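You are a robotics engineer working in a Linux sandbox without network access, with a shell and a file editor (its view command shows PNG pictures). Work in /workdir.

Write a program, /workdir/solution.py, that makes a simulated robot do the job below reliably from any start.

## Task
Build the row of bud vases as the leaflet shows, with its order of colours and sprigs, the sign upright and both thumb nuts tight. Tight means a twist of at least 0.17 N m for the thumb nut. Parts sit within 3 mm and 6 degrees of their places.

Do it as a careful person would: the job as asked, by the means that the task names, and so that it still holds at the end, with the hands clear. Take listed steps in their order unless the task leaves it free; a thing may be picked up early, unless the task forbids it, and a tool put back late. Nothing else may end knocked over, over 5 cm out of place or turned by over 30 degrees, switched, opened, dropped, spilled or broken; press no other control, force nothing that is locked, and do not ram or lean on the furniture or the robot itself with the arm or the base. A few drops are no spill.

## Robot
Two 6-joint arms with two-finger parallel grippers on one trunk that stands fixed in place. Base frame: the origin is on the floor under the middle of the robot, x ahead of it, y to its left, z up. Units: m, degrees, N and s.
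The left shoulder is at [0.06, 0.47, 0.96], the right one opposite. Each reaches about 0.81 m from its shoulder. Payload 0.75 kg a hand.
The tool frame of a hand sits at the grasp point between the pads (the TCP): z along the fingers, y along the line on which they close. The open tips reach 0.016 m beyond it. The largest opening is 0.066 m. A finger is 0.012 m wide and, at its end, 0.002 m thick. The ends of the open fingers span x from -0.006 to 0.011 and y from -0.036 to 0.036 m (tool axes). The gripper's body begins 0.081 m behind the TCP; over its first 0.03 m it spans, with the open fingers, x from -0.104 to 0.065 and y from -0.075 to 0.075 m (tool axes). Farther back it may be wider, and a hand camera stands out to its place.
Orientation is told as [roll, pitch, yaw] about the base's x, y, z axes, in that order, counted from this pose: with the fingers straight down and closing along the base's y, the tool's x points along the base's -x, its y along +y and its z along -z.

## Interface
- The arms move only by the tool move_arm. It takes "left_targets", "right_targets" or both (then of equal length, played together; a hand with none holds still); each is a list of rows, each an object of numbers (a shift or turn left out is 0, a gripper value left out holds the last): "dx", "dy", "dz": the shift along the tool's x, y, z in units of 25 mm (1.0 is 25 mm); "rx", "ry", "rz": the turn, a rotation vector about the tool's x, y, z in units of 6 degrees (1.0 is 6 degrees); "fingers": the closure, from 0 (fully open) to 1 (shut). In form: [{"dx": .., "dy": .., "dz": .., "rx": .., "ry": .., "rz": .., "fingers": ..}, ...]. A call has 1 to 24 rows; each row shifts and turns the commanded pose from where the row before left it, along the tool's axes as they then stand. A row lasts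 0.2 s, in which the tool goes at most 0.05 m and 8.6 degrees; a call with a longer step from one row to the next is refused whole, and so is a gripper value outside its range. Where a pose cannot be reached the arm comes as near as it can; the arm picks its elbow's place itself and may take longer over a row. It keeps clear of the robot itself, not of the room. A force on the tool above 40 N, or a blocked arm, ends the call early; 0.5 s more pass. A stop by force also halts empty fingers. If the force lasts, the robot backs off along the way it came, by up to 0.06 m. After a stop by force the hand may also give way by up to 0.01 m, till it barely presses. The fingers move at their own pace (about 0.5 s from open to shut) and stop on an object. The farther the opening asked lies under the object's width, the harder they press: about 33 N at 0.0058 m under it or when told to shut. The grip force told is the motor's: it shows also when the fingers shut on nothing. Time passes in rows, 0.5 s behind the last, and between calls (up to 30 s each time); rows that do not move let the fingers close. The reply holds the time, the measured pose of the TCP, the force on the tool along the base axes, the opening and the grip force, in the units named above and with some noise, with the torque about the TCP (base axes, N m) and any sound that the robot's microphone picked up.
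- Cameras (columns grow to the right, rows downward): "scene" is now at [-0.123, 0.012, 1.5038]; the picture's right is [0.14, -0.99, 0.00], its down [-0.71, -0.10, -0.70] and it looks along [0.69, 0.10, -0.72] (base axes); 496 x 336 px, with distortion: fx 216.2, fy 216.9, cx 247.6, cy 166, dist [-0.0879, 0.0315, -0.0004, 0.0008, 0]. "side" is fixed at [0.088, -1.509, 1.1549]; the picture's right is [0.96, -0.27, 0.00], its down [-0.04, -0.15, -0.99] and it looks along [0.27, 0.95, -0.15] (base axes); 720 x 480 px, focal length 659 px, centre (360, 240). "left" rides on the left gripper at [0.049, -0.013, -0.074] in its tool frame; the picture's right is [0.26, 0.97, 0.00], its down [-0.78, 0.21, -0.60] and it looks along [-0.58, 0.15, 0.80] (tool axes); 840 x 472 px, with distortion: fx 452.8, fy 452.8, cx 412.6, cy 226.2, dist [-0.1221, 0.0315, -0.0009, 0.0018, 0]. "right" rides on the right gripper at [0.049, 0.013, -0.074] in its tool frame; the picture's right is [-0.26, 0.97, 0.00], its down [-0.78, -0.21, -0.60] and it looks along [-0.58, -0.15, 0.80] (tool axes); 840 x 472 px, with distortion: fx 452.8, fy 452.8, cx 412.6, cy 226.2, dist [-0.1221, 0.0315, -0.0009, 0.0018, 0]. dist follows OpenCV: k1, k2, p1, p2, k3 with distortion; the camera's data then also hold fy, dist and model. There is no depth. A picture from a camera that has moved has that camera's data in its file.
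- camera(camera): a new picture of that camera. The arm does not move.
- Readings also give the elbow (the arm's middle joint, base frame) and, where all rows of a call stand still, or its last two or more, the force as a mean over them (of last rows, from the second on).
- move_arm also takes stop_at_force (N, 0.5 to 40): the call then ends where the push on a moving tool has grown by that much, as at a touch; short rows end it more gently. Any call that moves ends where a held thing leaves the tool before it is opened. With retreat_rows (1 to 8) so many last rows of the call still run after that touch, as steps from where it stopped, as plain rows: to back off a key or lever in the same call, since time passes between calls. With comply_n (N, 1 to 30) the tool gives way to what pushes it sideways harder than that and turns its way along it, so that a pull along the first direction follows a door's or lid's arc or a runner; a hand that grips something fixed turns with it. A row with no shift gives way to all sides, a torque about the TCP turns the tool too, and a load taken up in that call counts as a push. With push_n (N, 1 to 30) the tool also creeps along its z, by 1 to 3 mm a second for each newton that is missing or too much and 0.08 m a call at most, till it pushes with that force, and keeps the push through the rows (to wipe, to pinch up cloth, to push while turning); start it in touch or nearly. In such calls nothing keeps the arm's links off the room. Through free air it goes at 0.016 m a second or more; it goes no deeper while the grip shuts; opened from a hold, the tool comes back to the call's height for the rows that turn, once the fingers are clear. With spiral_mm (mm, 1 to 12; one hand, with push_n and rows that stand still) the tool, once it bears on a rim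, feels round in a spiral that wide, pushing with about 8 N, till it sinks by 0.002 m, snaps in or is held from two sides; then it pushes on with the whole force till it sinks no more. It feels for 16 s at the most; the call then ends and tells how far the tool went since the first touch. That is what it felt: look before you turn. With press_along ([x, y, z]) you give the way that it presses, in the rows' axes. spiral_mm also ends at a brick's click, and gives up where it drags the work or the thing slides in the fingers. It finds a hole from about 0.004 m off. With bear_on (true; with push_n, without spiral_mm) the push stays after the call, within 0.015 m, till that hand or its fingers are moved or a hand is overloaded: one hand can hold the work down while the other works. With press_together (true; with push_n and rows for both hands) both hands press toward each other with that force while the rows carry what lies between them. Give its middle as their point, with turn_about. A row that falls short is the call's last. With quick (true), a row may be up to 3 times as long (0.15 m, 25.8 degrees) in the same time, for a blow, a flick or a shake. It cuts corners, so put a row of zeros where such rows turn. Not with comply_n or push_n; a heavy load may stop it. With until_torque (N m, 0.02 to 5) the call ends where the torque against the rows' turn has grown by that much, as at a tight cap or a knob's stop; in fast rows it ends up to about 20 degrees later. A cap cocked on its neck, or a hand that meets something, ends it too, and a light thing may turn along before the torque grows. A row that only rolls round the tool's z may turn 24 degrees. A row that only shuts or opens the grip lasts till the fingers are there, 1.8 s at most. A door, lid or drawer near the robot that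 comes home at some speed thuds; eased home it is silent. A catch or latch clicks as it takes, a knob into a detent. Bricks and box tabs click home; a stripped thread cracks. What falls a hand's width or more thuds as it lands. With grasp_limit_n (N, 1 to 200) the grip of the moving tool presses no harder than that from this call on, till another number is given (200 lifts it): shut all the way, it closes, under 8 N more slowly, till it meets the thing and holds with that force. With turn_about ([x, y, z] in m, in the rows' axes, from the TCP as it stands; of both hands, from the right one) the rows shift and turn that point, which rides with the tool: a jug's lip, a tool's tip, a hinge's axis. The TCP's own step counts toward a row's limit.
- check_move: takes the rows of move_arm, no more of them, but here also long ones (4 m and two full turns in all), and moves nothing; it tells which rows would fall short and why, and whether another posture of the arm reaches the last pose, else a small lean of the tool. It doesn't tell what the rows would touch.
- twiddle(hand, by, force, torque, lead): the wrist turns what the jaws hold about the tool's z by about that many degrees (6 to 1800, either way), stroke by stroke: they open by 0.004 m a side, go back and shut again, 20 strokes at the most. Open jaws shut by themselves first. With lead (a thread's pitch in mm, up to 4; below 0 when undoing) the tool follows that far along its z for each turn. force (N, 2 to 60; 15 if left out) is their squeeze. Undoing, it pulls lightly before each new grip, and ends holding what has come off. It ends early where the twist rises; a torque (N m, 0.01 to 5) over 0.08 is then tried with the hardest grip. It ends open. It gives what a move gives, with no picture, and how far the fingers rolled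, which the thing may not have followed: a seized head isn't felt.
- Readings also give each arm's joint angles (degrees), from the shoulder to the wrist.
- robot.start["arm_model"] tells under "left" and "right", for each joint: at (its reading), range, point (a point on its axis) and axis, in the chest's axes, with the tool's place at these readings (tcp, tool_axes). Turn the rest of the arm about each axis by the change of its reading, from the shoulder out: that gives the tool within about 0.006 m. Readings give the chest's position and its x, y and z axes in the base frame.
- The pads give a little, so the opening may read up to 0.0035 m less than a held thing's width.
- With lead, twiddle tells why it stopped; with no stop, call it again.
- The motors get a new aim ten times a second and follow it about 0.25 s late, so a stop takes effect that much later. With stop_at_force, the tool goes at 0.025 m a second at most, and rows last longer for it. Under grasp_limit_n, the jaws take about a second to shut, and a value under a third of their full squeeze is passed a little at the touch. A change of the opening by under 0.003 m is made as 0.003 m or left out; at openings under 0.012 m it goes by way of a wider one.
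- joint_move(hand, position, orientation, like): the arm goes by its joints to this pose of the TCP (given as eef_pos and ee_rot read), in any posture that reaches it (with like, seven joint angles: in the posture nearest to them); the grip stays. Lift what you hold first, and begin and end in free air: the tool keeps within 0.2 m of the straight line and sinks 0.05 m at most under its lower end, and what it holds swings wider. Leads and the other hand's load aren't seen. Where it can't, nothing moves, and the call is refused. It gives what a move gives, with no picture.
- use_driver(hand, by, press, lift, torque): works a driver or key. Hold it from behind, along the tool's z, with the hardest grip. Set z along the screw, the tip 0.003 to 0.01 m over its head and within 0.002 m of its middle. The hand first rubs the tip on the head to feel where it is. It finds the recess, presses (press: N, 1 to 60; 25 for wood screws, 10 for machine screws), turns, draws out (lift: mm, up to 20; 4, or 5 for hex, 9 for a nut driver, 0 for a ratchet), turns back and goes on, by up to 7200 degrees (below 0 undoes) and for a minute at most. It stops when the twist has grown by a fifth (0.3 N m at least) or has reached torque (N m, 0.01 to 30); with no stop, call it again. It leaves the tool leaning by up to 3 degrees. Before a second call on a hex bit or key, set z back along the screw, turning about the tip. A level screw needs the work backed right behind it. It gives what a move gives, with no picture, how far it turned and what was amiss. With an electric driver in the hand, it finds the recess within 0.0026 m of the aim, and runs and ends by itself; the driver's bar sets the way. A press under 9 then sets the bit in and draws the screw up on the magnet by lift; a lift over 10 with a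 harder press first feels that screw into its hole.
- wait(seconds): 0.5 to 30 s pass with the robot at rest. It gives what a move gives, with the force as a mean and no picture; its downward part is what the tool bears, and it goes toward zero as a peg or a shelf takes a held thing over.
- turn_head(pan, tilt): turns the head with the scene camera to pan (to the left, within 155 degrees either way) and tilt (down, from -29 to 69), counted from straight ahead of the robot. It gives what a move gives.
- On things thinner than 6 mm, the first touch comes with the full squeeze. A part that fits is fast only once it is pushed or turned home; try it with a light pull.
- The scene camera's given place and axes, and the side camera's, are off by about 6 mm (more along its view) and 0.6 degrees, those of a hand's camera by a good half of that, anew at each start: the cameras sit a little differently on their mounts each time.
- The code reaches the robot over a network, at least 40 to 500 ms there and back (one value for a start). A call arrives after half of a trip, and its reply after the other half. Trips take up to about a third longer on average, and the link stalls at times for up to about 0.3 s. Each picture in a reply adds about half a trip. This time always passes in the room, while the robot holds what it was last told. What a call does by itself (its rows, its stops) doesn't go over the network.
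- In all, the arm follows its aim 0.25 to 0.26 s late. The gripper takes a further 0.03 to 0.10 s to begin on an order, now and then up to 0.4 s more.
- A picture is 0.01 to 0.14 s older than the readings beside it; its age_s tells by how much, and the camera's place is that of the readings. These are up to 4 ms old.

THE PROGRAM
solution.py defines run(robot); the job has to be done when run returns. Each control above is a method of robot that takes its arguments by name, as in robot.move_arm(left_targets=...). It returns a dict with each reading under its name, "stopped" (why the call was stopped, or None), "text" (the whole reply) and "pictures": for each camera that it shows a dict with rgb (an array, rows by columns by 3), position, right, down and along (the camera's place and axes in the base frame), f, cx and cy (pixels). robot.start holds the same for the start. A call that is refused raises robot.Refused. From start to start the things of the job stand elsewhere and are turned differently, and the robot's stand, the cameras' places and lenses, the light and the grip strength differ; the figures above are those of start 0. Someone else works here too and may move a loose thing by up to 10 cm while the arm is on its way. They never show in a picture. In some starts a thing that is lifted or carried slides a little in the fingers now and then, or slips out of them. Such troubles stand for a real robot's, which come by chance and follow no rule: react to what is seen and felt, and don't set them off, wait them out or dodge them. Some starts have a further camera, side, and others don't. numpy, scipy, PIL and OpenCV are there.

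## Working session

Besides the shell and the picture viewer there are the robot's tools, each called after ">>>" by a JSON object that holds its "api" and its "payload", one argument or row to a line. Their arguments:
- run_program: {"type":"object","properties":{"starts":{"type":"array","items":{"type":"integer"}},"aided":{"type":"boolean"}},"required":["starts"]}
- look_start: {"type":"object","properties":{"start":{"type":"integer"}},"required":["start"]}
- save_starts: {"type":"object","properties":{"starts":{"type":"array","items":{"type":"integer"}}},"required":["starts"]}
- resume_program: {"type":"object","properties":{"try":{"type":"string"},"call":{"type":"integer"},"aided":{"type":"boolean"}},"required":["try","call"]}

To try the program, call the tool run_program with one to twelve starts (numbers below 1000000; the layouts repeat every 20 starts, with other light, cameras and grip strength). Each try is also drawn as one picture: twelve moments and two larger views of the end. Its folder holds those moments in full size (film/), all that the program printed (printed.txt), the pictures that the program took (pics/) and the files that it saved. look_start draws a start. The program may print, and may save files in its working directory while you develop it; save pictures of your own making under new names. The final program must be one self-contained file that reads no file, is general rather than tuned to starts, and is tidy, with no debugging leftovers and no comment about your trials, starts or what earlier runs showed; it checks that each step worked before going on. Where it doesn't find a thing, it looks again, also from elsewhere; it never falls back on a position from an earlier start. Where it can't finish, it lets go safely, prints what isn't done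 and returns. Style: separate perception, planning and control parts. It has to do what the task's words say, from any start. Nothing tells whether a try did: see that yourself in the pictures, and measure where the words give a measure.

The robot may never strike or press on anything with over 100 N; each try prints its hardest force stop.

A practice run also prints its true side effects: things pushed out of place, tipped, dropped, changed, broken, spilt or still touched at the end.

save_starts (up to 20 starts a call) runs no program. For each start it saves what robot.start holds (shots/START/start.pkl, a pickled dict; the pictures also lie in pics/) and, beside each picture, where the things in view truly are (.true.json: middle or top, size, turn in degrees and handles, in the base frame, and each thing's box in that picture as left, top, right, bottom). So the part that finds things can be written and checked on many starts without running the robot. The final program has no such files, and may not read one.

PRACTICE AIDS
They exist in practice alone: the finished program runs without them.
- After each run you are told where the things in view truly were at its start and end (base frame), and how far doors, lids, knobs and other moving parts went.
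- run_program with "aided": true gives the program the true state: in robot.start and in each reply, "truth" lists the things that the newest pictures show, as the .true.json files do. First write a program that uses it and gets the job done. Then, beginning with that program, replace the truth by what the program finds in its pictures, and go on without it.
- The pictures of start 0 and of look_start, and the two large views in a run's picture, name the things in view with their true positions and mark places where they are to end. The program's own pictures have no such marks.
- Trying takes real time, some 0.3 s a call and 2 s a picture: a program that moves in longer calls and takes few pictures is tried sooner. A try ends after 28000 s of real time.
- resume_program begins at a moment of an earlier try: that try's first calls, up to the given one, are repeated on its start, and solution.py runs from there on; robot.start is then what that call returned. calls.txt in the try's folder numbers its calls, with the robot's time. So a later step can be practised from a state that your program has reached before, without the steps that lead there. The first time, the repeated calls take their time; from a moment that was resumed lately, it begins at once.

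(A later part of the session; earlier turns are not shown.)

```bash
cd /workdir; cat src/a_math.py src/b_shape.py src/c_kinematics.py src/d_kit.py
```

```text
import itertools
from dataclasses import dataclass

import cv2
import numpy as np
from scipy.spatial import ConvexHull
from scipy.spatial.transform import Rotation

# =====================================================================================
# Rigid-body helpers
# =====================================================================================

MM = 0.001
DEG = np.pi / 180
X, Y, Z = np.eye(3)
FINGERS_DOWN = np.diag([-1.0, 1.0, -1.0])


def unit(v):
    v = np.asarray(v, float)
    return v / np.maximum(np.linalg.norm(v, axis=-1, keepdims=True), 1e-12)


def length(v):
    return float(np.linalg.norm(v))


def rotation(vector):
    return cv2.Rodrigues(np.asarray(vector, float))[0]


def rotation_vector(matrix):
    return Rotation.from_matrix(matrix[:3, :3]).as_rotvec()


def wrap(angle, period=2 * np.pi):
    return (angle + period / 2) % period - period / 2


def pose(position=(0, 0, 0), axes=None):
    result = np.eye(4)
    result[:3, 3] = position
    if axes is not None:
        result[:3, :3] = axes
    return result


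def level_pose(x, y, z, yaw=0.0):
    return pose((x, y, z), rotation(Z * yaw))


def inverse(frame):
    return pose(-frame[:3, :3].T @ frame[:3, 3], frame[:3, :3].T)


def carry(frame, points):
    return np.asarray(points, float) @ frame[:3, :3].T + frame[:3, 3]


def shifted(frame, offset):
    return pose(frame[:3, 3] + offset, frame[:3, :3])


def yaw_of(frame):
    return float(np.arctan2(frame[1, 0], frame[0, 0]))


def tilt_of(frame):
    return float(np.arccos(np.clip(frame[2, 2], -1, 1)))


def difference(goal, frame):
    """Shift and turn, in the outer axes, that take frame to goal."""
    return np.r_[goal[:3, 3] - frame[:3, 3], rotation_vector(goal[:3, :3] @ frame[:3, :3].T)]


def displaced(frame, step):
    return pose(frame[:3, 3] + step[:3], rotation(step[3:]) @ frame[:3, :3])


def blend(start, goal, share):
    return displaced(start, difference(goal, start) * share)


def twist_map(frame):
    """Takes a small shift and turn in the frame's axes to one about the outer origin."""
    result = np.zeros((6, 6))
    result[:3, :3] = result[3:, 3:] = frame[:3, :3]
    result[:3, 3:] = np.cross(frame[:3, 3], frame[:3, :3].T).T
    return result


def spread(shift_mm, turn_deg):
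    """Six standard deviations; either half is one number or one for each axis."""
    return np.r_[np.ones(3) * shift_mm * MM, np.ones(3) * turn_deg * DEG]


def lattice(*axes):
    return np.stack(np.meshgrid(*axes, indexing="ij"), -1).reshape(-1, len(axes))


def around(reach, step):
    count = int(reach / step + 1e-6)
    return np.arange(-count, count + 1) * step


# =====================================================================================
# Shapes: the edges that a thing shows, and the solids with which it hides other things
# =====================================================================================

class Shape:
    """Built from boxes, flat loops and turned profiles; all sizes are given in millimetres."""

    def __init__(self, spacing=1.5):
        self.spacing = spacing
        self.edge_count = 0
        self.creases = np.zeros((0, 14))  # point, tangent, two face normals, edge number, step
        self.turned = np.zeros((0, 6))    # radius, height, their slopes, edge number, step
        self.hulls = []                   # outward planes of each convex solid
        self.drums = []                   # radius, bottom, top
        self.corners = np.zeros((0, 3))
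        self.patches = []                 # colour, points that show it

    @property
    def middle(self):
        return (self.corners.min(0) + self.corners.max(0)) / 2

    @property
    def size(self):
        """The radius of a ball about the middle that holds all of it."""
        return length(np.ptp(self.corners, axis=0)) / 2

    def _add(self, points, tangents, face_a, face_b, step):
        columns = [points * MM, tangents, face_a, face_b, [self.edge_count, step * MM]]
        rows = np.hstack([np.broadcast_to(c, (len(points), np.shape(c)[-1])) for c in columns])
        self.creases = np.vstack([self.creases, rows])
        self.edge_count += 1

    def line(self, start, end, face_a=Z, face_b=Z):
        start, end = np.array(start, float), np.array(end, float)
        count = int(length(end - start) / self.spacing + 1.37)
        shares = (np.arange(count)[:, None] + 0.5) / count
        self._add(start + shares * (end - start), unit(end - start), face_a, face_b,
                  length(end - start) / count)
        return self

    def rectangle(self, x, y, z, size_x, size_y):
        corners = [(x + a * size_x / 2, y + b * size_y / 2, z)
                   for a, b in ((-1, -1), (1, -1), (1, 1), (-1, 1))]
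        for start, end in zip(corners, corners[1:] + corners[:1]):
            self.line(start, end)
        return self

    def circle(self, x, y, z, radius, face=Z, wall=False):
        count = max(12, int(2 * np.pi * radius / self.spacing))
        angles = np.arange(count) * 2 * np.pi / count
        outward = np.c_[np.cos(angles), np.sin(angles), np.zeros(count)]
        self._add(outward * radius + (x, y, z), np.cross(Z, outward), face,
                  outward if wall else face, 2 * np.pi * radius / count)
        return self

    def box(self, x, y, size_x, size_y, bottom, top, edges=("top", "sides", "bottom")):
        middle = np.array([x, y, (bottom + top) / 2])
        half = np.array([size_x, size_y, top - bottom]) / 2
        self.hull(middle + lattice((-1, 1), (-1, 1), (-1, 1)) * half)
        walls = [X, Y, -X, -Y]
        pairs = {"top": [(wall, Z) for wall in walls], "bottom": [(wall, -Z) for wall in walls],
                 "sides": list(zip(walls, walls[1:] + walls[:1]))}
        for face_a, face_b in (pair for name in edges for pair in pairs[name]):
            centre = middle + (face_a + face_b) * half
            along = np.cross(face_a, face_b) * half
            self.line(centre - along, centre + along, face_a, face_b)
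        return self

    def profile(self, points):
        """A surface turned about z through (radius, height) points, from the bottom up."""
        points = np.array(points, float)
        for start, end in zip(points, points[1:]):
            count = int(length(end - start) / self.spacing + 1.37)
            shares = (np.arange(count)[:, None] + 0.5) / count
            rest = [*unit(end - start), self.edge_count, length(end - start) / count * MM]
            rows = np.c_[(start + shares * (end - start)) * MM, np.tile(rest, (count, 1))]
            self.turned = np.vstack([self.turned, rows])
            self.drum(min(start[0], end[0]), start[1], end[1])
        self.edge_count += 2
        return self

    def drum(self, radius, bottom, top):
        self.drums.append((radius * MM, bottom * MM, top * MM))
        angles, heights = lattice(np.arange(8) * np.pi / 4, (bottom, top)).T
        rims = np.c_[radius * np.cos(angles), radius * np.sin(angles), heights]
        self.corners = np.vstack([self.corners, rims * MM])
        return self

    def hull(self, corners):
        corners = np.array(corners) * MM
        self.hulls.append(np.unique(ConvexHull(corners).equations.round(6), axis=0))
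        self.corners = np.vstack([self.corners, corners])
        return self

    def patch(self, colour, xs, ys, zs):
        self.patches.append((colour, lattice(xs, ys, zs) * MM))
        return self

    def surface(self):
        """Points spread over the outside."""
        sides = [self.outline(eye)[0][::6] for eye in (X + Z / 9, Y - Z / 9, -X - Y)]
        return np.vstack([self.corners, *sides])

    def outline(self, eye):
        """Points, tangents, edge numbers and spacings of the edges that face the eye."""
        sight = unit(eye - self.creases[:, :3])
        facing = np.maximum((sight * self.creases[:, 6:9]).sum(1),
                            (sight * self.creases[:, 9:12]).sum(1))
        parts = [self.creases[facing > 0.08][:, [0, 1, 2, 3, 4, 5, 12, 13]]]
        radius, height, out, up, number, step = self.turned.T
        cosine = (radius + (eye[2] - height) * out / up) / max(length(eye[:2]), 1e-6)
        for side in (0, 1):
            angle = np.arctan2(eye[1], eye[0]) + (2 * side - 1) * np.arccos(np.clip(cosine, -1, 1))
            cos, sin = np.cos(angle), np.sin(angle)
            points = np.c_[radius * cos, radius * sin, height]
            tangents = unit(np.cross(np.c_[up * cos, up * sin, -out], eye - points))
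            parts.append(np.c_[points, tangents, number + side, step][np.abs(cosine) < 0.97])
        rows = np.vstack(parts)
        return rows[:, :3], rows[:, 3:6], rows[:, 6].astype(int), rows[:, 7]

    def hides(self, eye, points, margin):
        """Which points lie behind the solids, grown by margin, as seen from the eye."""
        rays = points - eye
        rays[np.abs(rays) < 1e-9] = 1e-9
        hidden = np.zeros(len(points), bool)
        for planes in self.hulls:
            rate = rays @ planes[:, :3].T + 1e-12
            crossing = (margin - planes[:, :3] @ eye - planes[:, 3]) / rate
            enter = np.where(rate < 0, crossing, -np.inf).max(1)
            leave = np.where(rate > 0, crossing, np.inf).min(1)
            hidden |= (enter < np.minimum(leave, 1)) & (leave > 0)
        square = (rays[:, :2] ** 2).sum(1)
        nearest = -(rays[:, :2] @ eye[:2]) / square
        miss = eye[:2] @ eye[:2] - nearest ** 2 * square
        for radius, bottom, top in self.drums:
            half = np.sqrt(np.maximum((radius + margin) ** 2 - miss, 0) / square)
            a, b = (bottom - margin - eye[2]) / rays[:, 2], (top + margin - eye[2]) / rays[:, 2]
            enter = np.maximum(nearest - half, np.minimum(a, b))
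            leave = np.minimum(nearest + half, np.maximum(a, b))
            hidden |= (enter < np.minimum(leave, 1)) & (leave > 0)
        return hidden

    def gaps(self, points):
        """About how far each point lies outside the solids; below zero inside."""
        gaps = [(points @ planes[:, :3].T + planes[:, 3]).max(1) for planes in self.hulls]
        radial, height = np.hypot(points[:, 0], points[:, 1]), points[:, 2]
        gaps += [np.maximum(radial - radius, np.maximum(bottom - height, height - top))
                 for radius, bottom, top in self.drums]
        return np.min(gaps, axis=0)


# =====================================================================================
# The robot's build
# =====================================================================================

SIDES = {"left": 1, "right": -1}
SHOULDER = np.array([0.06, 0.47, 0.96])
FULL_OPENING = 0.066
HAND_CAMERA_PLACE = np.array([0.049, -0.013, -0.074])
HAND_CAMERA_DOWN = np.array([-0.7757, 0.2054, -0.5968])
HAND_CAMERA_ALONG = np.array([-0.5770, 0.1528, 0.8023])
# Least and greatest corners, in mm along the tool's axes: slide, camera, bracket and wrist.
GRIPPER_BLOCKS = (((-28, -75, -100), (20, 75, -73)), ((20, -24, -92), (63, 24, -70)),
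                  ((-104, -25, -135), (-35, 25, -85)), ((-35, -30, -230), (28, 30, -100)))


def hand_camera_mount(side):
    mirror = (1, SIDES[side], 1)
    along = unit(HAND_CAMERA_ALONG * mirror)
    right = unit(np.cross(HAND_CAMERA_DOWN * mirror, along))
    return pose(HAND_CAMERA_PLACE * mirror, np.c_[right, np.cross(along, right), along])


def finger_sections(sign):
    """Corners of a finger's tip, root, knuckle and heel in mm, y counted from its pad."""
    sections = [[(-1.1, 0, 16), (9, 0, 16), (9, 1.6, 16), (-1.1, 1.6, 16)],
                [(-19.2, 4.9, -36), (18.8, 5.6, -36), (18.8, 26, -36), (-19.2, 23, -36)],
                [(-27, 6, -46), (27, 6, -46), (27, 27.5, -46), (-27, 27.5, -46)],
                [(-25, 7, -70), (25, 7, -70), (25, 27.5, -70), (-25, 27.5, -70)]]
    return np.array(sections) * (1, sign, 1)


def finger_shape(sign):
    tip, root, knuckle, heel = finger_sections(sign)
    faces = unit(np.cross(root - tip, np.roll(root, -1, axis=0) - tip)) * sign
    shape = Shape(0.7).hull([*tip, *root]).hull([*root, *knuckle, *heel])
    for k in range(4):
        shape.line(tip[k], tip[k] + 0.85 * (root[k] - tip[k]), faces[k], faces[k - 1])
    return shape.line(tip[0], tip[1], faces[0], Z)


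class Chain:
    """An arm from its shoulder: waist, shoulder, elbow, forearm roll, wrist pitch, wrist roll."""

    AXES = (Z, Y, Y, Z, Y, Z)
    LINKS = np.array([(0, 0, 0), (0.05955, 0, 0.3), (0, 0, 0.2), (0, 0, 0.1),
                      (0, 0, 0.1048), (0, 0, 0.095)])
    WEIGHTS = ((1, 0.5, 9.8), (2, 1.0, 7.8), (5, 0.0, 8.8))  # link, share of its length, newtons

    def __init__(self, angles):
        self.angles = np.array(angles, float)
        turn, self.axes, self.joints = np.eye(3), np.zeros((6, 3)), np.zeros((7, 3))
        for k, (axis, link) in enumerate(zip(self.AXES, self.LINKS)):
            self.axes[k] = turn @ axis
            turn = turn @ rotation(axis * angles[k])
            self.joints[k + 1] = self.joints[k] + turn @ link
        self.tool = pose(self.joints[6], turn)

    def jacobian(self, point):
        return np.c_[np.cross(self.axes, point - self.joints[:6]), self.axes].T

    def loads(self):
        """The torque of the arm's own weight on each joint."""
        torques = np.zeros(6)
        for link, share, weight in self.WEIGHTS:
            place = self.joints[link] * (1 - share) + self.joints[link + 1] * share
            torques[:link + 1] -= weight * self.jacobian(place)[2, :link + 1]
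        return torques

    @classmethod
    def solve(cls, tool):
        """Joint angles for a tool pose; out of reach, those of the stretched arm."""
        upper, fore, hand = (length(cls.LINKS[part].sum(0)) for part in np.s_[:2, 2:4, 4:])
        crook = np.arctan2(cls.LINKS[1, 0], cls.LINKS[1, 2])
        wrist = tool[:3, 3] - hand * tool[:3, 2]
        waist = np.arctan2(wrist[1], wrist[0])
        bend = np.arccos(np.clip((wrist @ wrist - upper ** 2 - fore ** 2) / (2 * upper * fore), -1, 1))
        lean = (np.arctan2(length(wrist[:2]), wrist[2])
                - np.arctan2(fore * np.sin(bend), upper + fore * np.cos(bend)))
        rest = (rotation(Z * waist) @ rotation(Y * (lean + bend))).T @ tool[:3, :3]
        return np.array([waist, lean - crook, bend + crook, np.arctan2(rest[1, 2], rest[0, 2]),
                         np.arccos(np.clip(rest[2, 2], -1, 1)), np.arctan2(rest[2, 1], -rest[2, 0])])


# =====================================================================================
# The kit: sizes of its parts and of the tray it comes on, and the leaflet's order
# =====================================================================================

VASE_COLOURS = ("red", "orange", "white", "green", "blue", "purple")  # from the left
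SPRIG_SEATS = {"money plant": (0, 2, 4), "flower": (1, 3, 5)}

# In millimetres. The base's x points away from its sign slot, its y to the left.
TRAY_HEIGHT, REST_HEIGHT = 6, 14
BASE_HEIGHT, ROW_X, SLOT_X = 24, 12, -31
SEAT_YS = (135, 81, 27, -27, -81, -135)
SOCKET_YS = (177, -177)
SEAT_DEPTH, SOCKET_DEPTH, SLOT_DEPTH = 9, 18, 8
POST_SHOULDER, POST_HEIGHT, VASE_HEIGHT, RAIL_HEIGHT, SIGN_HEIGHT = 82.5, 100, 94, 10, 30

# Log ratios red/green and blue/green, and log brightness against the tray's wood.
COLOURS = {
    "pine": (0.14, -0.26, 0.0), "walnut": (0.24, -0.22, -0.62), "brass": (0.24, -0.9, -0.45),
    "red": (1.1, 0.12, -0.8), "orange": (0.69, -0.75, -0.62), "white": (0.04, -0.05, 0.0),
    "green": (-0.52, -0.74, -0.7), "blue": (-0.68, 0.62, -0.62), "purple": (0.46, 0.72, -0.66),
    "yellow": (0.12, -1.45, -0.33), "leaf": (-0.26, -0.72, -0.87), "cream": (0.09, -0.17, -0.15),
}


def tray_shape():
    shape = Shape(3).box(0, 0, 339, 859, -TRAY_HEIGHT, 0, ("top",))
    return shape.patch("pine", (-150, 145), np.linspace(-400, 400, 9), (0,))


def rack_shapes():
    """The racks on the tray, each with its place in the tray's axes."""
    rests = Shape()
    for y in (-108, 108):
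        rests.box(0, y, 70, 11.8, 0, REST_HEIGHT, ("top",))
    return {"post rack": (Shape().box(0, 0, 44, 130, 0, 16, ("top", "bottom")), (-45, -305)),
            "sprig rack": (Shape().box(0, 0, 110, 170, 0, 40), (80, -315)),
            "sign rack": (Shape().box(0, 0, 30, 98.5, 0, 8, ("top", "bottom")), (-125, 320)),
            "rail rack": (rests, (50, 0))}


def surroundings_shape():
    """Room to stay out of: the table, the leaflet leaning behind the tray, and what lies beside."""
    shape = Shape().box(0, 0, 900, 1600, -100, -TRAY_HEIGHT, ())
    for y in (-630, 630):
        shape.box(0, y, 500, 380, -100, 60, ())
    return shape.hull([(x, y, z) for x, z in ((170, 0), (400, 0), (400, 300), (250, 300))
                       for y in (-450, 450)])


def base_shape():
    shape = Shape().box(0, 0, 90, 400, 0, BASE_HEIGHT).rectangle(SLOT_X, 0, BASE_HEIGHT, 6.8, 71.6)
    for y in SEAT_YS:
        shape.circle(ROW_X, y, BASE_HEIGHT, 20.75)
    for y in SOCKET_YS:
        shape.rectangle(ROW_X, y, BASE_HEIGHT, 18.7, 18.7)
    return shape.patch("walnut", (-36, 36), np.linspace(-190, 190, 9), (BASE_HEIGHT - 2,))


def rail_shape():
    shape = Shape().box(0, 0, 38, 390, 0, RAIL_HEIGHT)
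    for radius, ys in ((11, SEAT_YS), (3.9, SOCKET_YS)):
        for y in ys:
            shape.circle(0, y, RAIL_HEIGHT, radius)
    return shape.patch("walnut", (-12, 12), (-188, -108, -54, 0, 54, 108, 188), (RAIL_HEIGHT - 2,))


def post_shape():
    shape = Shape(1).box(0, 0, 17.6, 17.6, 0, POST_SHOULDER)
    shape.profile([(2.9, POST_SHOULDER), (2.9, POST_HEIGHT - 2)])
    shape.drum(2, POST_SHOULDER, POST_HEIGHT)
    return shape.patch("walnut", (-3, 3), (-3, 3), (35, 50, 65, 77))


def vase_shape(colour):
    shape = Shape(1)
    shape.profile([(19.85, 4), (19.85, 54), (19.2, 57), (18.2, 60), (15.5, 63), (8.8, 68.5)])
    shape.profile([(8.8, 68.5), (8.65, 87)]).profile([(9.1, 89), (9.1, 92.5)])
    shape.drum(8.3, 60, VASE_HEIGHT).drum(19, 0, 4)
    shape.circle(0, 0, VASE_HEIGHT, 6.4).circle(0, 0, 1, 19.55, -Z, wall=True)
    return shape.patch(colour, (-9, 9), (-9, 9), (14, 32, 50)).patch(colour, (0,), (0,), (66, 76, 86))


def sign_shape():
    shape = Shape(1).box(0, 0, 4.9, 69.6, 0, SIGN_HEIGHT)
    return shape.patch("cream", (0,), (-31, -15, 0, 15, 31), (SIGN_HEIGHT - 2,))


def nut_shape():
    shape = Shape(0.8).profile([(12.05, 0), (12.05, 11.5), (10.4, 16)])
    shape.circle(0, 0, 0, 11.9, -Z, wall=True).circle(0, 0, 16, 10.4)
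    return shape.patch("brass", (-4, 4), (-4, 4), (6, 10))


def sprig_shape(kind):
    stem, top, colour = {"flower": (140, 148, "yellow"), "money plant": (124, 172, "leaf")}[kind]
    shape = Shape(1).profile([(2, 1), (2, stem)]).drum(19, stem, top)
    shape.patch("leaf", (0,), (0,), np.linspace(50, stem - 10, 8))
    return shape.patch(colour, (-8, 8), (-8, 8), ((stem + top) / 2,))
```

```bash
cd /workdir; cat src/e_world.py src/f_picture.py
```

```text
# =====================================================================================
# World model: the poses of the robot's and the kit's parts, with one joint covariance
# =====================================================================================

class Body:
    """A rigid thing with an uncertain pose, given in the axes of the body that carries it."""

    def __init__(self, world, name, shape=None, parent=None, local=None, doubt=np.zeros(6)):
        self.world, self.name, self.shape, self.parent = world, name, shape, parent
        self.located = local is not None
        self.local = np.eye(4) if local is None else local
        self.slots = world.allocate(doubt)
        world.bodies.append(self)

    @property
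    def pose(self):
        return self.local if self.parent is None else self.parent.pose @ self.local

    @property
    def kind(self):
        return self.name.split()[-1]

    @property
    def position(self):
        return self.pose[:3, 3]

    def at(self, x, y, z):
        """The pose of a point given in millimetres in this body's axes."""
        return self.pose @ pose(np.array([x, y, z]) * MM)

    def rides_on(self, other):
        return self is other or (self.parent is not None and self.parent.rides_on(other))

    def twists(self):
        """How this body moves with each number of the world's state."""
        result = np.zeros((6, len(self.world.covariance)))
        result[:, self.slots] = twist_map(self.pose)
        return result if self.parent is None else result + self.parent.twists()

    def state(self):
        return self.parent, self.local, self.located

    def restore(self, state):
        self.parent, self.local, self.located = state

    def correct(self, change):
        step = change[self.slots]
        self.local = self.local @ pose(step[:3], rotation(step[3:]))


class Hand(Body):
    """The true tool frame: the joint readings, corrected for zero offsets and flex under load."""

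    OFFSET_DOUBT = np.array([1.5, 0.8, 0.8, 3.0, 3.0, 3.0]) * DEG
    FLEX_DOUBT = np.array([0, 0.1, 0.1, 0.2, 0.2, 0]) * DEG
    SLOP = spread(0.25, 0.06)

    def __init__(self, world, side):
        self.side = side
        self.shoulder = SHOULDER * (1, SIDES[side], 1)
        stand = Body(world, f"{side} stand", local=pose(self.shoulder), doubt=spread(6, (0.5, 0.5, 0)))
        super().__init__(world, f"{side} hand", None, stand, np.eye(4), self.SLOP)
        self.error_slots = world.allocate(np.r_[self.OFFSET_DOUBT, self.FLEX_DOUBT])
        self.errors = np.zeros(12)
        self.readings, self.loads, self.opening = np.zeros(6), np.zeros(6), FULL_OPENING
        self.chain = Chain(self.readings)
        self.camera = Body(world, side, None, self, hand_camera_mount(side), spread(3, 0.3))
        self.fingers = {sign: Body(world, f"{side} finger", finger_shape(sign), self, np.eye(4))
                        for sign in (1, -1)}

    @property
    def pose(self):
        return self.parent.pose @ self.chain.tool @ self.local

    def read(self, told_pose, opening):
        self.readings = Chain.solve(shifted(told_pose, -self.shoulder))
        self.loads, self.opening = Chain(self.readings).loads(), opening
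        self._bend()
        self.world.put(self, self.parent, np.eye(4), self.SLOP)
        for sign, finger in self.fingers.items():
            self.world.put(finger, self, pose(Y * sign * opening / 2), spread((0.1, 0.25, 0.1), 0.1))

    def angles_for(self, tool):
        """The true joint angles that put the tool at a pose."""
        return Chain.solve(inverse(self.parent.pose) @ tool)

    def tool_at(self, angles):
        return self.parent.pose @ Chain(angles).tool

    def misreading(self, loads):
        return self.errors[:6] + self.errors[6:] * loads

    def twists(self):
        result = super().twists()
        joints = twist_map(self.parent.pose) @ self.chain.jacobian(np.zeros(3))
        result[:, self.error_slots] = np.c_[joints, joints * self.loads]
        return result

    def state(self):
        return super().state(), self.errors

    def restore(self, state):
        super().restore(state[0])
        self.errors = state[1]
        self._bend()

    def correct(self, change):
        super().correct(change)
        self.errors = self.errors + change[self.error_slots]
        self._bend()

    def _bend(self):
        self.chain = Chain(self.readings + self.misreading(self.loads))


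class World:
    def __init__(self):
        self.bodies, self.covariance = [], np.zeros((0, 0))
        self.hands = {side: Hand(self, side) for side in SIDES}
        self.head = Body(self, "head", local=np.eye(4))
        self.scene_camera = Body(self, "scene", None, self.head, np.eye(4), spread((7, 7, 18), 0.5))
        self.tray = Body(self, "tray", tray_shape())
        self.racks = {name: Body(self, name, shape, self.tray, level_pose(x * MM, y * MM, 0),
                                 spread((0.7, 0.7, 0.2), (0, 0, 0.2)))
                      for name, (shape, (x, y)) in rack_shapes().items()}
        self.surroundings = Body(self, "surroundings", surroundings_shape(), self.tray, np.eye(4))
        self.base = Body(self, "base", base_shape())
        self.rail = Body(self, "rail", rail_shape())
        self.sign = Body(self, "sign", sign_shape())
        self.posts = [Body(self, "post", post_shape()) for _ in SOCKET_YS]
        self.nuts = [Body(self, "nut", nut_shape()) for _ in SOCKET_YS]
        self.vases = [Body(self, f"{colour} vase", vase_shape(colour)) for colour in VASE_COLOURS]
        self.sprigs = [Body(self, f"{kind} sprig", sprig_shape(kind))
                       for kind, seats in SPRIG_SEATS.items() for _ in seats]
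        self.parts = [self.base, self.rail, self.sign, *self.posts, *self.nuts, *self.vases,
                      *self.sprigs]

    def things(self):
        """All located bodies other than the robot's."""
        kit = [self.tray, *self.racks.values(), *self.parts] if self.tray.located else []
        return [body for body in kit if body.located]

    def held_by(self, hand):
        return next((part for part in self.parts if part.located and part.parent is hand), None)

    def allocate(self, doubt):
        first = len(self.covariance)
        self.covariance = np.pad(self.covariance, (0, len(doubt)))
        self.covariance[first:, first:] = np.diag(doubt ** 2)
        return slice(first, first + len(doubt))

    def put(self, body, parent, local, doubt, about=None):
        """Gives a body a new carrier and pose, and forgets what was known of the old one."""
        body.parent, body.local, body.located = parent, local, True
        self.covariance[body.slots] = self.covariance[:, body.slots] = 0
        self.unsettle(body, doubt, about)

    def unsettle(self, body, doubt, about=None):
        """Adds doubt to a body's pose, given in its own axes or in those of the frame about."""
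        spans = twist_map(np.eye(4) if about is None else inverse(body.pose) @ about) * doubt
        self.covariance[body.slots, body.slots] += spans @ spans.T

    def doubt(self, body, reference, point):
        """Standard deviations of a point of a body, and of its turn, against a reference body."""
        twists = twist_map(pose(-point)) @ (body.twists() - reference.twists())
        return np.sqrt(np.maximum(np.diag(twists @ self.covariance @ twists.T), 0))

    def own_doubt(self, body):
        """How far a body's points may lie from where its carrier is thought to have them."""
        variances = np.diag(self.covariance)[body.slots]
        return float(np.sqrt(variances[:3].max() + variances[3:].max() * body.shape.size ** 2))

    def state(self):
        return [body.state() for body in self.bodies], self.covariance.copy()

    def restore(self, state, change=None):
        self.covariance = state[1].copy()
        for body, saved in zip(self.bodies, state[0]):
            body.restore(saved)
            if change is not None:
                body.correct(change)


# =====================================================================================
# Perception: pictures
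# =====================================================================================

class Picture:
    """One camera picture with its lens and its colour gradients."""

    DIRECTIONS = 8
    USUAL_PINE_TONE = np.array([5.13, 4.99, 4.73])

    def __init__(self, data):
        self.rgb = np.ascontiguousarray(data["rgb"])
        self.height, self.width = self.rgb.shape[:2]
        self.focal = np.array([data["f"], data.get("fy", data["f"])], float)
        self.centre = np.array([data["cx"], data["cy"]], float)
        self.distortion = np.array(data.get("dist", np.zeros(5)), float)
        axes = np.array([data["right"], data["down"], data["along"]], float).T
        self.told_pose = pose(data["position"], Rotation.from_matrix(axes).as_matrix())
        self.smooth = cv2.GaussianBlur(self.rgb.astype(np.float32), (0, 0), 0.8)
        self.slope_x = cv2.Sobel(self.smooth, cv2.CV_32F, 1, 0, scale=1 / 8)
        self.slope_y = cv2.Sobel(self.smooth, cv2.CV_32F, 0, 1, scale=1 / 8)
        grain = np.median(np.linalg.norm(self.slope_x[::3, ::3], axis=2))
        self.faintest = max(1.0, 2.2 * float(grain))
        self.free = np.zeros((self.height, self.width), np.uint8)
        self.free[3:-3, 3:-3] = 1
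        self.tones = np.log(self.smooth + 12)
        self.pine_tone = self.USUAL_PINE_TONE
        self._nearness = {}

    def project(self, points):
        """Pixels of points in the camera's axes; what is out of sight lands far outside."""
        depth = np.maximum(points[..., 2], 1e-4)
        x, y = np.clip(points[..., 0] / depth, -3, 3), np.clip(points[..., 1] / depth, -3, 3)
        k1, k2, p1, p2, k3 = self.distortion
        r2 = np.minimum(x * x + y * y, 2.6)
        gain = 1 + r2 * (k1 + r2 * (k2 + r2 * k3))
        bent = np.stack([x * gain + 2 * p1 * x * y + p2 * (r2 + 2 * x * x),
                         y * gain + 2 * p2 * x * y + p1 * (r2 + 2 * y * y)], -1)
        return bent * self.focal + self.centre

    def rays(self, pixels):
        flat = (np.asarray(pixels, float).reshape(-1, 1, 2) - self.centre) / self.focal
        straight = cv2.undistortPoints(flat, np.eye(3), self.distortion).reshape(-1, 2)
        return unit(np.c_[straight, np.ones(len(straight))])

    def cells(self, pixels):
        """Row and column indices of pixels, held within the picture's rim."""
        return (np.clip(np.rint(pixels[..., 1]), 0, self.height - 1).astype(int),
                np.clip(np.rint(pixels[..., 0]), 0, self.width - 1).astype(int))

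    def shows(self, pixels):
        return self.free[self.cells(pixels)] > 0

    def likeness(self, pixels, colour):
        """From 0 to 1: how well the pixels show a colour, with the tray's wood as the standard."""
        tones = self.tones[self.cells(pixels)] - self.pine_tone
        tint, brightness = np.array(COLOURS[colour][:2]), COLOURS[colour][2]
        miss = tones[..., ::2] - tones[..., 1:2] + COLOURS["pine"][:2] - tint
        paler = miss @ unit(tint) / (0.06 + 0.35 * length(tint))
        other_hue = miss @ (unit(tint)[::-1] * (1, -1)) / (0.06 + 0.12 * length(tint))
        lighter = (tones.mean(-1) - brightness) / 0.35
        return np.exp(-0.25 * (paler ** 2 + other_hue ** 2 + lighter ** 2))

    def edges_across(self, pixels, normals, reach, keep=4):
        """Offsets along the normals, and clearness from 0 to 1, of the edges near the pixels."""
        steps = np.arange(-reach - 1, reach + 2)
        grid = (pixels[:, None] + steps[None, :, None] * normals[:, None]).astype(np.float32)
        sideways = (1.5 * normals[:, None, ::-1] * (1, -1)).astype(np.float32)
        slope_x, slope_y = (sum(cv2.remap(slope, grid + k * sideways, None, cv2.INTER_LINEAR)
                                for k in (-1, 0, 1)) / 3 for slope in (self.slope_x, self.slope_y))
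        nx, ny = normals[:, 0, None, None], normals[:, 1, None, None]
        across = np.linalg.norm(slope_x * nx + slope_y * ny, axis=2)
        along = np.linalg.norm(slope_y * nx - slope_x * ny, axis=2)[:, 1:-1]
        before, here, after = across[:, :-2], across[:, 1:-1], across[:, 2:]
        peak = (here > before) & (here >= after) & self.shows(grid[:, 1:-1])
        peak &= (here > self.faintest) & (along < 0.4 * here + 0.3 * self.faintest)
        clearness = np.where(peak, here / (here + 4 * self.faintest), 0)
        offsets = steps[1:-1] + 0.5 * (before - after) / np.minimum(before - 2 * here + after, -1e-6)
        best = np.argsort(-clearness, axis=1)[:, :keep]
        return (np.take_along_axis(np.where(peak, offsets, 0), best, 1),
                np.take_along_axis(clearness, best, 1))

    def nearness(self, pixels, normals, slack):
        """From 0 to 1: how near each pixel lies to an edge that runs the right way."""
        if slack not in self._nearness:
            self._nearness[slack] = np.exp(-0.5 * (self._edge_distances() / slack) ** 2)
        return self._nearness[slack][(self._direction(normals[..., 0], normals[..., 1]),
                                      *self.cells(pixels))]

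    def _direction(self, x, y):
        return np.rint(np.arctan2(y, x) * self.DIRECTIONS / np.pi).astype(int) % self.DIRECTIONS

    def _edge_distances(self):
        channel = (self.slope_x ** 2 + self.slope_y ** 2).argmax(2)[..., None]
        x, y = (np.take_along_axis(s, channel, 2)[..., 0] for s in (self.slope_x, self.slope_y))
        edges = cv2.Canny((x * 16).astype(np.int16), (y * 16).astype(np.int16),
                          14 * self.faintest, 28 * self.faintest, L2gradient=True)
        edges = (edges > 0) & (self.free > 0)
        angle = np.arctan2(y, x)
        layers = []
        for k in range(self.DIRECTIONS):
            alike = np.abs(wrap(angle - k * np.pi / self.DIRECTIONS, np.pi)) < 20 * DEG
            layers.append(cv2.distanceTransform((~(edges & alike)).astype(np.uint8), cv2.DIST_L2, 3))
        return np.minimum(layers, 100)
```

```bash
cd /workdir; cat src/g_view.py src/h_eyes.py
```

```text
# =====================================================================================
# Perception: fitting the world model to a picture, and searching a picture for a part
# =====================================================================================

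@dataclass
class EdgeSamples:
    points: np.ndarray
    pixels: np.ndarray
    normals: np.ndarray
    owners: np.ndarray
    edges: np.ndarray


@dataclass
class Evidence:
    """How much of a body's outline is in sight, and how well the picture agrees with it."""
    samples: int = 0
    edges: float = 0.0
    colour: float = 0.0

    @property
    def confirms(self):
        return self.samples >= 12 and self.edges > 0.4 and self.colour > 0.3

    @property
    def refutes(self):
        return self.samples >= 40 and self.edges < 0.25 and self.colour < 0.3


class View:
    """A picture together with the camera's place in the world model, while that stands still."""

    def __init__(self, world, camera, picture):
        self.world, self.camera, self.picture = world, camera, picture
        self.evidence = {}

    def pixels(self, points):
        return self.picture.project(carry(inverse(self.camera.pose), points))

    def hidden(self, points, bodies, margin):
        eye, hidden = self.camera.position, np.zeros(len(points), bool)
        for body in bodies:
            into = inverse(body.pose)
            hidden |= body.shape.hides(carry(into, eye), carry(into, points), margin)
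        return hidden

    def mask(self, bodies, margin=1.2 * MM, cell=4):
        """Takes what these bodies cover out of the picture's free area."""
        picture = self.picture
        rows, columns = np.arange(0, picture.height, cell), np.arange(0, picture.width, cell)
        far = carry(self.camera.pose, picture.rays(lattice(rows, columns)[:, ::-1] + cell / 2))
        covered = self.hidden(far, bodies, margin).reshape(len(rows), len(columns))
        picture.free[covered.repeat(cell, 0).repeat(cell, 1)[:picture.height, :picture.width]] = 0

    def balance_colours(self):
        tray = self.world.tray
        points = carry(tray.pose, lattice(around(0.16, 0.01), around(0.42, 0.01), (0,)))
        points = points[self.picture.shows(self.pixels(points))]
        points = points[~self.hidden(points, self.world.things()[1:], 6 * MM)]
        if len(points) >= 20:
            self.picture.pine_tone = np.median(
                self.picture.tones[self.picture.cells(self.pixels(points))], axis=0)

    def fit_all(self):
        """Fits the well-known bodies together, which fixes the camera, then each of the others."""
        world, before = self.world, self.world.state()
        things = world.things()
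        camera_doubt = length(world.doubt(self.camera, world.tray, self.camera.at(0, 0, 200)[:3, 3])[:3])
        vague = [body for body in things[1:] if world.own_doubt(body) > max(2 * MM, camera_doubt)]
        self.fit([body for body in things if not any(map(body.rides_on, vague))])
        if camera_doubt > 3 * MM and self.agreement() < 0.6:
            world.restore(before)
            self.evidence = {body: Evidence() for body in things}
            return
        self.balance_colours()
        for body in vague:
            self.fit([other for other in things
                      if other is body or (other.rides_on(body) and other not in vague)])
        for body, evidence in self.evidence.items():
            evidence.colour = self._colour_of(body)

    def agreement(self):
        """The share of all edges in sight that the picture bears out; low where there are few."""
        seen = [self.evidence.get(body, Evidence()) for body in self.world.things()]
        return sum(e.samples * e.edges for e in seen) / max(sum(e.samples for e in seen), 200)

    def fit(self, bodies, sweep=True):
        """Corrects the world model by the edges of those of the bodies that the picture bears out."""
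        prior = self.world.state()
        starts = self._starts(bodies) if sweep else [np.zeros(len(prior[1]))]
        tries = [self._refine(bodies, prior, start, (7, 7, 3, 1)[len(starts) == 1:]) for start in starts]
        change, covariance, evidence = max(tries, key=lambda outcome: sum(
            found.samples * (found.edges - 0.2) for found in outcome[2].values()))
        borne_out = [body for body in bodies
                     if evidence[body].samples >= 12 and evidence[body].edges > 0.35]
        if any(evidence[body].samples for body in bodies if body not in borne_out):
            change, covariance, _ = self._refine(borne_out, prior, change, (1,))
        self.world.restore((prior[0], covariance), change)
        for body in bodies:
            evidence[body].colour = self._colour_of(body)
        self.evidence.update(evidence)

    def refit(self, body, doubts, about=None):
        """Lets a body shift by each of the doubts in turn, where that fits its edges clearly better."""
        before, kept = self.world.state(), (self.world.state(), dict(self.evidence))
        for doubt in doubts:
            self.world.restore(before)
            self.world.unsettle(body, doubt, about)
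            self.fit([other for other in self.world.things() if other.rides_on(body)])
            if self.evidence[body].confirms and self.evidence[body].edges > kept[1][body].edges + 0.04:
                kept = self.world.state(), dict(self.evidence)
        self.world.restore(kept[0])
        self.evidence = kept[1]
        return self.evidence[body].confirms

    def search(self, body, parent, attitudes, places, doubt, candidates=4):
        """Looks for a body at every attitude and place, given in the axes of its carrier."""
        before, best = self.world.state(), None
        frame = np.eye(4) if parent is None else parent.pose
        for found in self._likely_poses(body, frame, attitudes, places, candidates):
            about = pose(carry(found, body.shape.middle), frame[:3, :3])
            self.world.put(body, parent, inverse(frame) @ found, doubt, about)
            self.fit([other for other in self.world.things() if other.rides_on(body)], sweep=False)
            evidence = self.evidence[body]
            merit = evidence.edges + 0.5 * evidence.colour
            if evidence.confirms and evidence.samples >= 25 and (best is None or merit > best[0]):
                best = merit, self.world.state(), dict(self.evidence)
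            self.world.restore(before)
        if best is None:
            self.evidence[body] = Evidence()
            return False
        self.world.restore(best[1])
        self.evidence = best[2]
        return True

    def _colour_of(self, body):
        others = [other for other in self.world.things() if not other.rides_on(body)]
        values = []
        for colour, points in body.shape.patches:
            points = carry(body.pose, points)
            points = points[self.picture.shows(self.pixels(points))]
            if len(points):
                points = points[~self.hidden(points, others, -MM)]
                values.extend(self.picture.likeness(self.pixels(points), colour))
        return float(np.mean(values)) if len(values) >= 2 else 0.5

    def _edge_pixels(self, points, tangents):
        """Pixels and normals of edge points, and the pixels that a metre of edge takes up."""
        pixels = self.pixels(points)
        steps = (self.pixels(points + tangents * 1e-4) - pixels) * 1e4
        return pixels, unit(steps[..., ::-1] * (1, -1)), np.linalg.norm(steps, axis=-1)

    def _sample(self, bodies, gap):
        """Points on the bodies' visible edges, about gap pixels apart."""
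        eye, rows = self.camera.position, [np.zeros((0, 9))]
        for owner, body in enumerate(bodies):
            frame = body.pose
            points, tangents, edges, spacing = body.shape.outline(carry(inverse(frame), eye))
            points = carry(frame, points)
            pixels, normals, scale = self._edge_pixels(points, tangents @ frame[:3, :3].T)
            marks = np.floor(np.cumsum(np.minimum(scale * spacing / gap, 1)))
            keep = (np.diff(marks, prepend=-1) > 0) & self.picture.shows(pixels)
            rows.append(np.c_[points, pixels, normals, edges * 0 + owner, edges + 100 * owner][keep])
        rows = np.vstack(rows)
        if len(rows):
            rows = rows[~self.hidden(rows[:, :3], {*self.world.things(), *bodies}, -0.6 * MM)]
        return EdgeSamples(rows[:, :3], rows[:, 3:5], rows[:, 5:7], *rows[:, 7:].T.astype(int))

    def _rates(self, bodies, samples):
        """Pixels that each sample moves across its edge: for each state number, and for a metre."""
        slopes = np.stack([((self.pixels(samples.points + axis * 1e-5) - samples.pixels)
                            * samples.normals).sum(1) * 1e5 for axis in (X, Y, Z)], axis=1)
        by_twist = np.c_[slopes, np.cross(samples.points, slopes)]
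        rates, camera = np.zeros((len(slopes), len(self.world.covariance))), self.camera.twists()
        for owner in np.unique(samples.owners):
            own = samples.owners == owner
            rates[own] = by_twist[own] @ (bodies[owner].twists() - camera)
        return rates, np.linalg.norm(slopes, axis=1)

    def _starts(self, bodies, count=5):
        """Promising changes of state, from a sweep along the three most doubtful ways."""
        covariance, samples = self.world.covariance, self._sample(bodies, 10)
        unchanged = np.zeros(len(covariance))
        if len(samples.points) < 5:
            return [unchanged]
        rates = self._rates(bodies, samples)[0]
        values, vectors = np.linalg.eigh(rates @ covariance @ rates.T)
        values, vectors = np.maximum(values[-3:], 1e-12), vectors[:, -3:]
        sizes = np.sqrt(values / len(rates))
        if sizes[-1] < 3:
            return [unchanged]
        ways = covariance @ rates.T @ vectors / np.sqrt(values)
        twists = np.array([(body.twists() - self.camera.twists()) @ ways for body in bodies])
        twists = twists[samples.owners].transpose(2, 0, 1)
        shifts = twists[..., :3] + np.cross(twists[..., 3:], samples.points)
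        steps = np.maximum(3 / sizes, 0.2)
        grid = lattice(*(around(3, step) for step in steps))
        scores = []
        for part in np.array_split(grid, len(grid) // 500 + 1):
            pixels = self.pixels(samples.points + np.tensordot(part, shifts, 1))
            nearness = self.picture.nearness(pixels, samples.normals, 3 if sizes[-1] < 15 else 5)
            scores.extend(np.where(self.picture.shows(pixels), nearness, 0.2).mean(1))
        scores, starts = np.array(scores) - 0.004 * (grid ** 2).sum(1), []
        while len(starts) < count and scores.max() > 0:
            best = grid[scores.argmax()]
            starts.append(ways @ best)
            scores[np.linalg.norm((grid - best) / steps, axis=1) < 2.1] = 0
        return starts or [unchanged]

    def _refine(self, bodies, prior, change, widths):
        """An iterated Kalman update; each round matches edges within fewer pixels."""
        covariance = prior[1]
        for width in widths:
            self.world.restore(prior, change)
            samples = self._sample(bodies, 4)
            if len(samples.points) < 8:
                return 0 * change, covariance, {body: Evidence() for body in bodies}
            rates, scale = self._rates(bodies, samples)
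            used = np.flatnonzero(np.abs(rates).max(0) * np.sqrt(np.abs(np.diag(covariance))) > 1e-6)
            rates, own = rates[:, used], covariance[np.ix_(used, used)]
            blur = np.hypot(0.7, 0.3 * MM * scale)
            slack = np.minimum(width, 1.5 * np.sqrt(np.abs((rates @ own * rates).sum(1))))
            reach = int(2.5 * np.hypot(blur, slack).max()) + 1
            offsets, clearness = self.picture.edges_across(samples.pixels, samples.normals, reach)
            offsets += (rates @ change[used])[:, None]
            shared = 1 + 0.18 * np.bincount(samples.edges)[samples.edges]  # one edge, one error
            for share in (1, 0.8, 0.6, 0.45):
                sigma = np.hypot(blur, share * slack)
                misses = (offsets - (rates @ change[used])[:, None]) / sigma[:, None]
                matches = clearness * np.exp(-0.5 * misses ** 2)
                matches /= matches.sum(1, keepdims=True) + 0.1
                weighted = rates.T / (sigma ** 2 * shared)
                information = weighted * matches.sum(1) @ rates
                gain = np.linalg.solve(np.eye(len(used)) + own @ information, covariance[used]).T
                change = gain @ (weighted @ (matches * offsets).sum(1))
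        covariance = covariance - gain @ information @ covariance[used]
        counts = np.bincount(samples.owners, minlength=len(bodies))
        totals = np.bincount(samples.owners, matches.sum(1), len(bodies))
        evidence = {body: Evidence(int(count), float(total / max(count, 1)))
                    for body, count, total in zip(bodies, counts, totals)}
        return change, (covariance + covariance.T) / 2, evidence

    def _likely_poses(self, body, frame, attitudes, places, count):
        """Poses ranked first by colour, then by edges, that do not cut into another body."""
        picture, places = self.picture, places @ frame[:3, :3].T
        attitudes = [frame @ attitude for attitude in attitudes]
        colour = np.zeros((len(attitudes), len(places)))
        for k, attitude in enumerate(attitudes):
            values = []
            for name, points in body.shape.patches:
                pixels = self.pixels(places[:, None] + carry(attitude, points))
                values.append(np.where(picture.shows(pixels), picture.likeness(pixels, name), 0.25))
            colour[k] = np.hstack(values).mean(1)
        scores, tiles = np.zeros_like(colour), np.rint(places / 0.05) @ (1, 100, 0)
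        for k, attitude in enumerate(attitudes):
            alike = colour[k] > max(0.3, 0.6 * colour.max())
            alike[alike] = self._vacant(body, attitude, places[alike])
            for tile in np.unique(tiles[alike]):
                chosen = alike & (tiles == tile)
                eye = carry(inverse(attitude), self.camera.position - places[chosen].mean(0))
                points, tangents = body.shape.outline(eye)[:2]
                stride = len(points) // 80 + 1
                pixels, normals, _ = self._edge_pixels(
                    places[chosen, None] + carry(attitude, points[::stride]),
                    tangents[::stride] @ attitude[:3, :3].T)
                nearness = np.where(picture.shows(pixels), picture.nearness(pixels, normals, 3), 0.3)
                scores[k, chosen] = nearness.mean(1) + 0.5 * colour[k, chosen]
        poses = []
        while len(poses) < count and scores.max() > 0:
            k, place = np.unravel_index(scores.argmax(), scores.shape)
            poses.append(shifted(attitudes[k], places[place]))
            scores[max(k - 1, 0):k + 2, np.linalg.norm(places - places[place], axis=1) < 8 * MM] = 0
        return poses

    def _vacant(self, body, attitude, places):
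        probes = carry(attitude, np.vstack([points for _, points in body.shape.patches]))
        points = (places[:, None] + probes).reshape(-1, 3)
        inside = np.zeros(len(points), bool)
        for other in self.world.things():
            if not other.rides_on(body):
                inside |= other.shape.gaps(carry(inverse(other.pose), points)) < -MM
        return inside.reshape(-1, len(probes)).mean(1) < 0.2


# =====================================================================================
# Perception: looking at the scene
# =====================================================================================

class Eyes:
    def __init__(self, link, world):
        self.link, self.world = link, world

    def look(self, hand, at_fingers=False):
        view = View(self.world, hand.camera, self.link.picture(hand.side))
        if at_fingers:
            view.fit(list(hand.fingers.values()))
        view.mask(hand.fingers.values())
        view.fit_all()
        return view

    def find_tray(self):
        world = self.world
        view = View(world, world.scene_camera, self.link.picture("scene"))
        attitudes = [level_pose(0, 0, 0, yaw) for yaw in around(12 * DEG, 3 * DEG)]
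        places = lattice(np.arange(0.35, 0.75, 0.012), around(0.2, 0.012), np.arange(0.69, 0.82, 0.03))
        if view.search(world.tray, None, attitudes, places, spread(100, (0, 0, 5))):
            view.balance_colours()
            for part in (world.base, world.rail):
                self.find_standing(view, part)
        return view

    def expect_in_racks(self):
        world, racks = self.world, self.world.racks
        for post, y in zip(world.posts, (40, -40)):
            world.put(post, racks["post rack"], pose(Y * y * MM), spread((0.7, 0.7, 0.1), (1, 1, 2)))
        world.put(world.sign, racks["sign rack"], np.eye(4), spread((0.7, 1, 0.1), (0.2, 3, 1)))
        rack = racks["sprig rack"]
        for sprig, (x, y) in zip(world.sprigs, lattice((35, -35), (60, 0, -60))):
            world.put(sprig, rack, level_pose(x * MM, y * MM, 0),
                      spread((0.8, 0.8, 0.1), (2.5, 2.5, 0)), rack.at(x, y, 25))

    def find_standing(self, view, part):
        if part.kind in ("base", "rail"):
            height = REST_HEIGHT * MM * (part.kind == "rail")
            attitudes = [level_pose(0, 0, height, yaw) for yaw in around(30 * DEG, 3 * DEG)]
            places = lattice(around(0.2, 0.008), around(0.2, 0.008), (0,))
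            return view.search(part, self.world.tray, attitudes, places, spread((15, 15, 0.1), (0, 0, 4)))
        places = lattice(around(0.2, 0.003), around(0.45, 0.003), (0,))
        return view.search(part, self.world.tray, [np.eye(4)], places, spread((6, 6, 0.1), 0))
```

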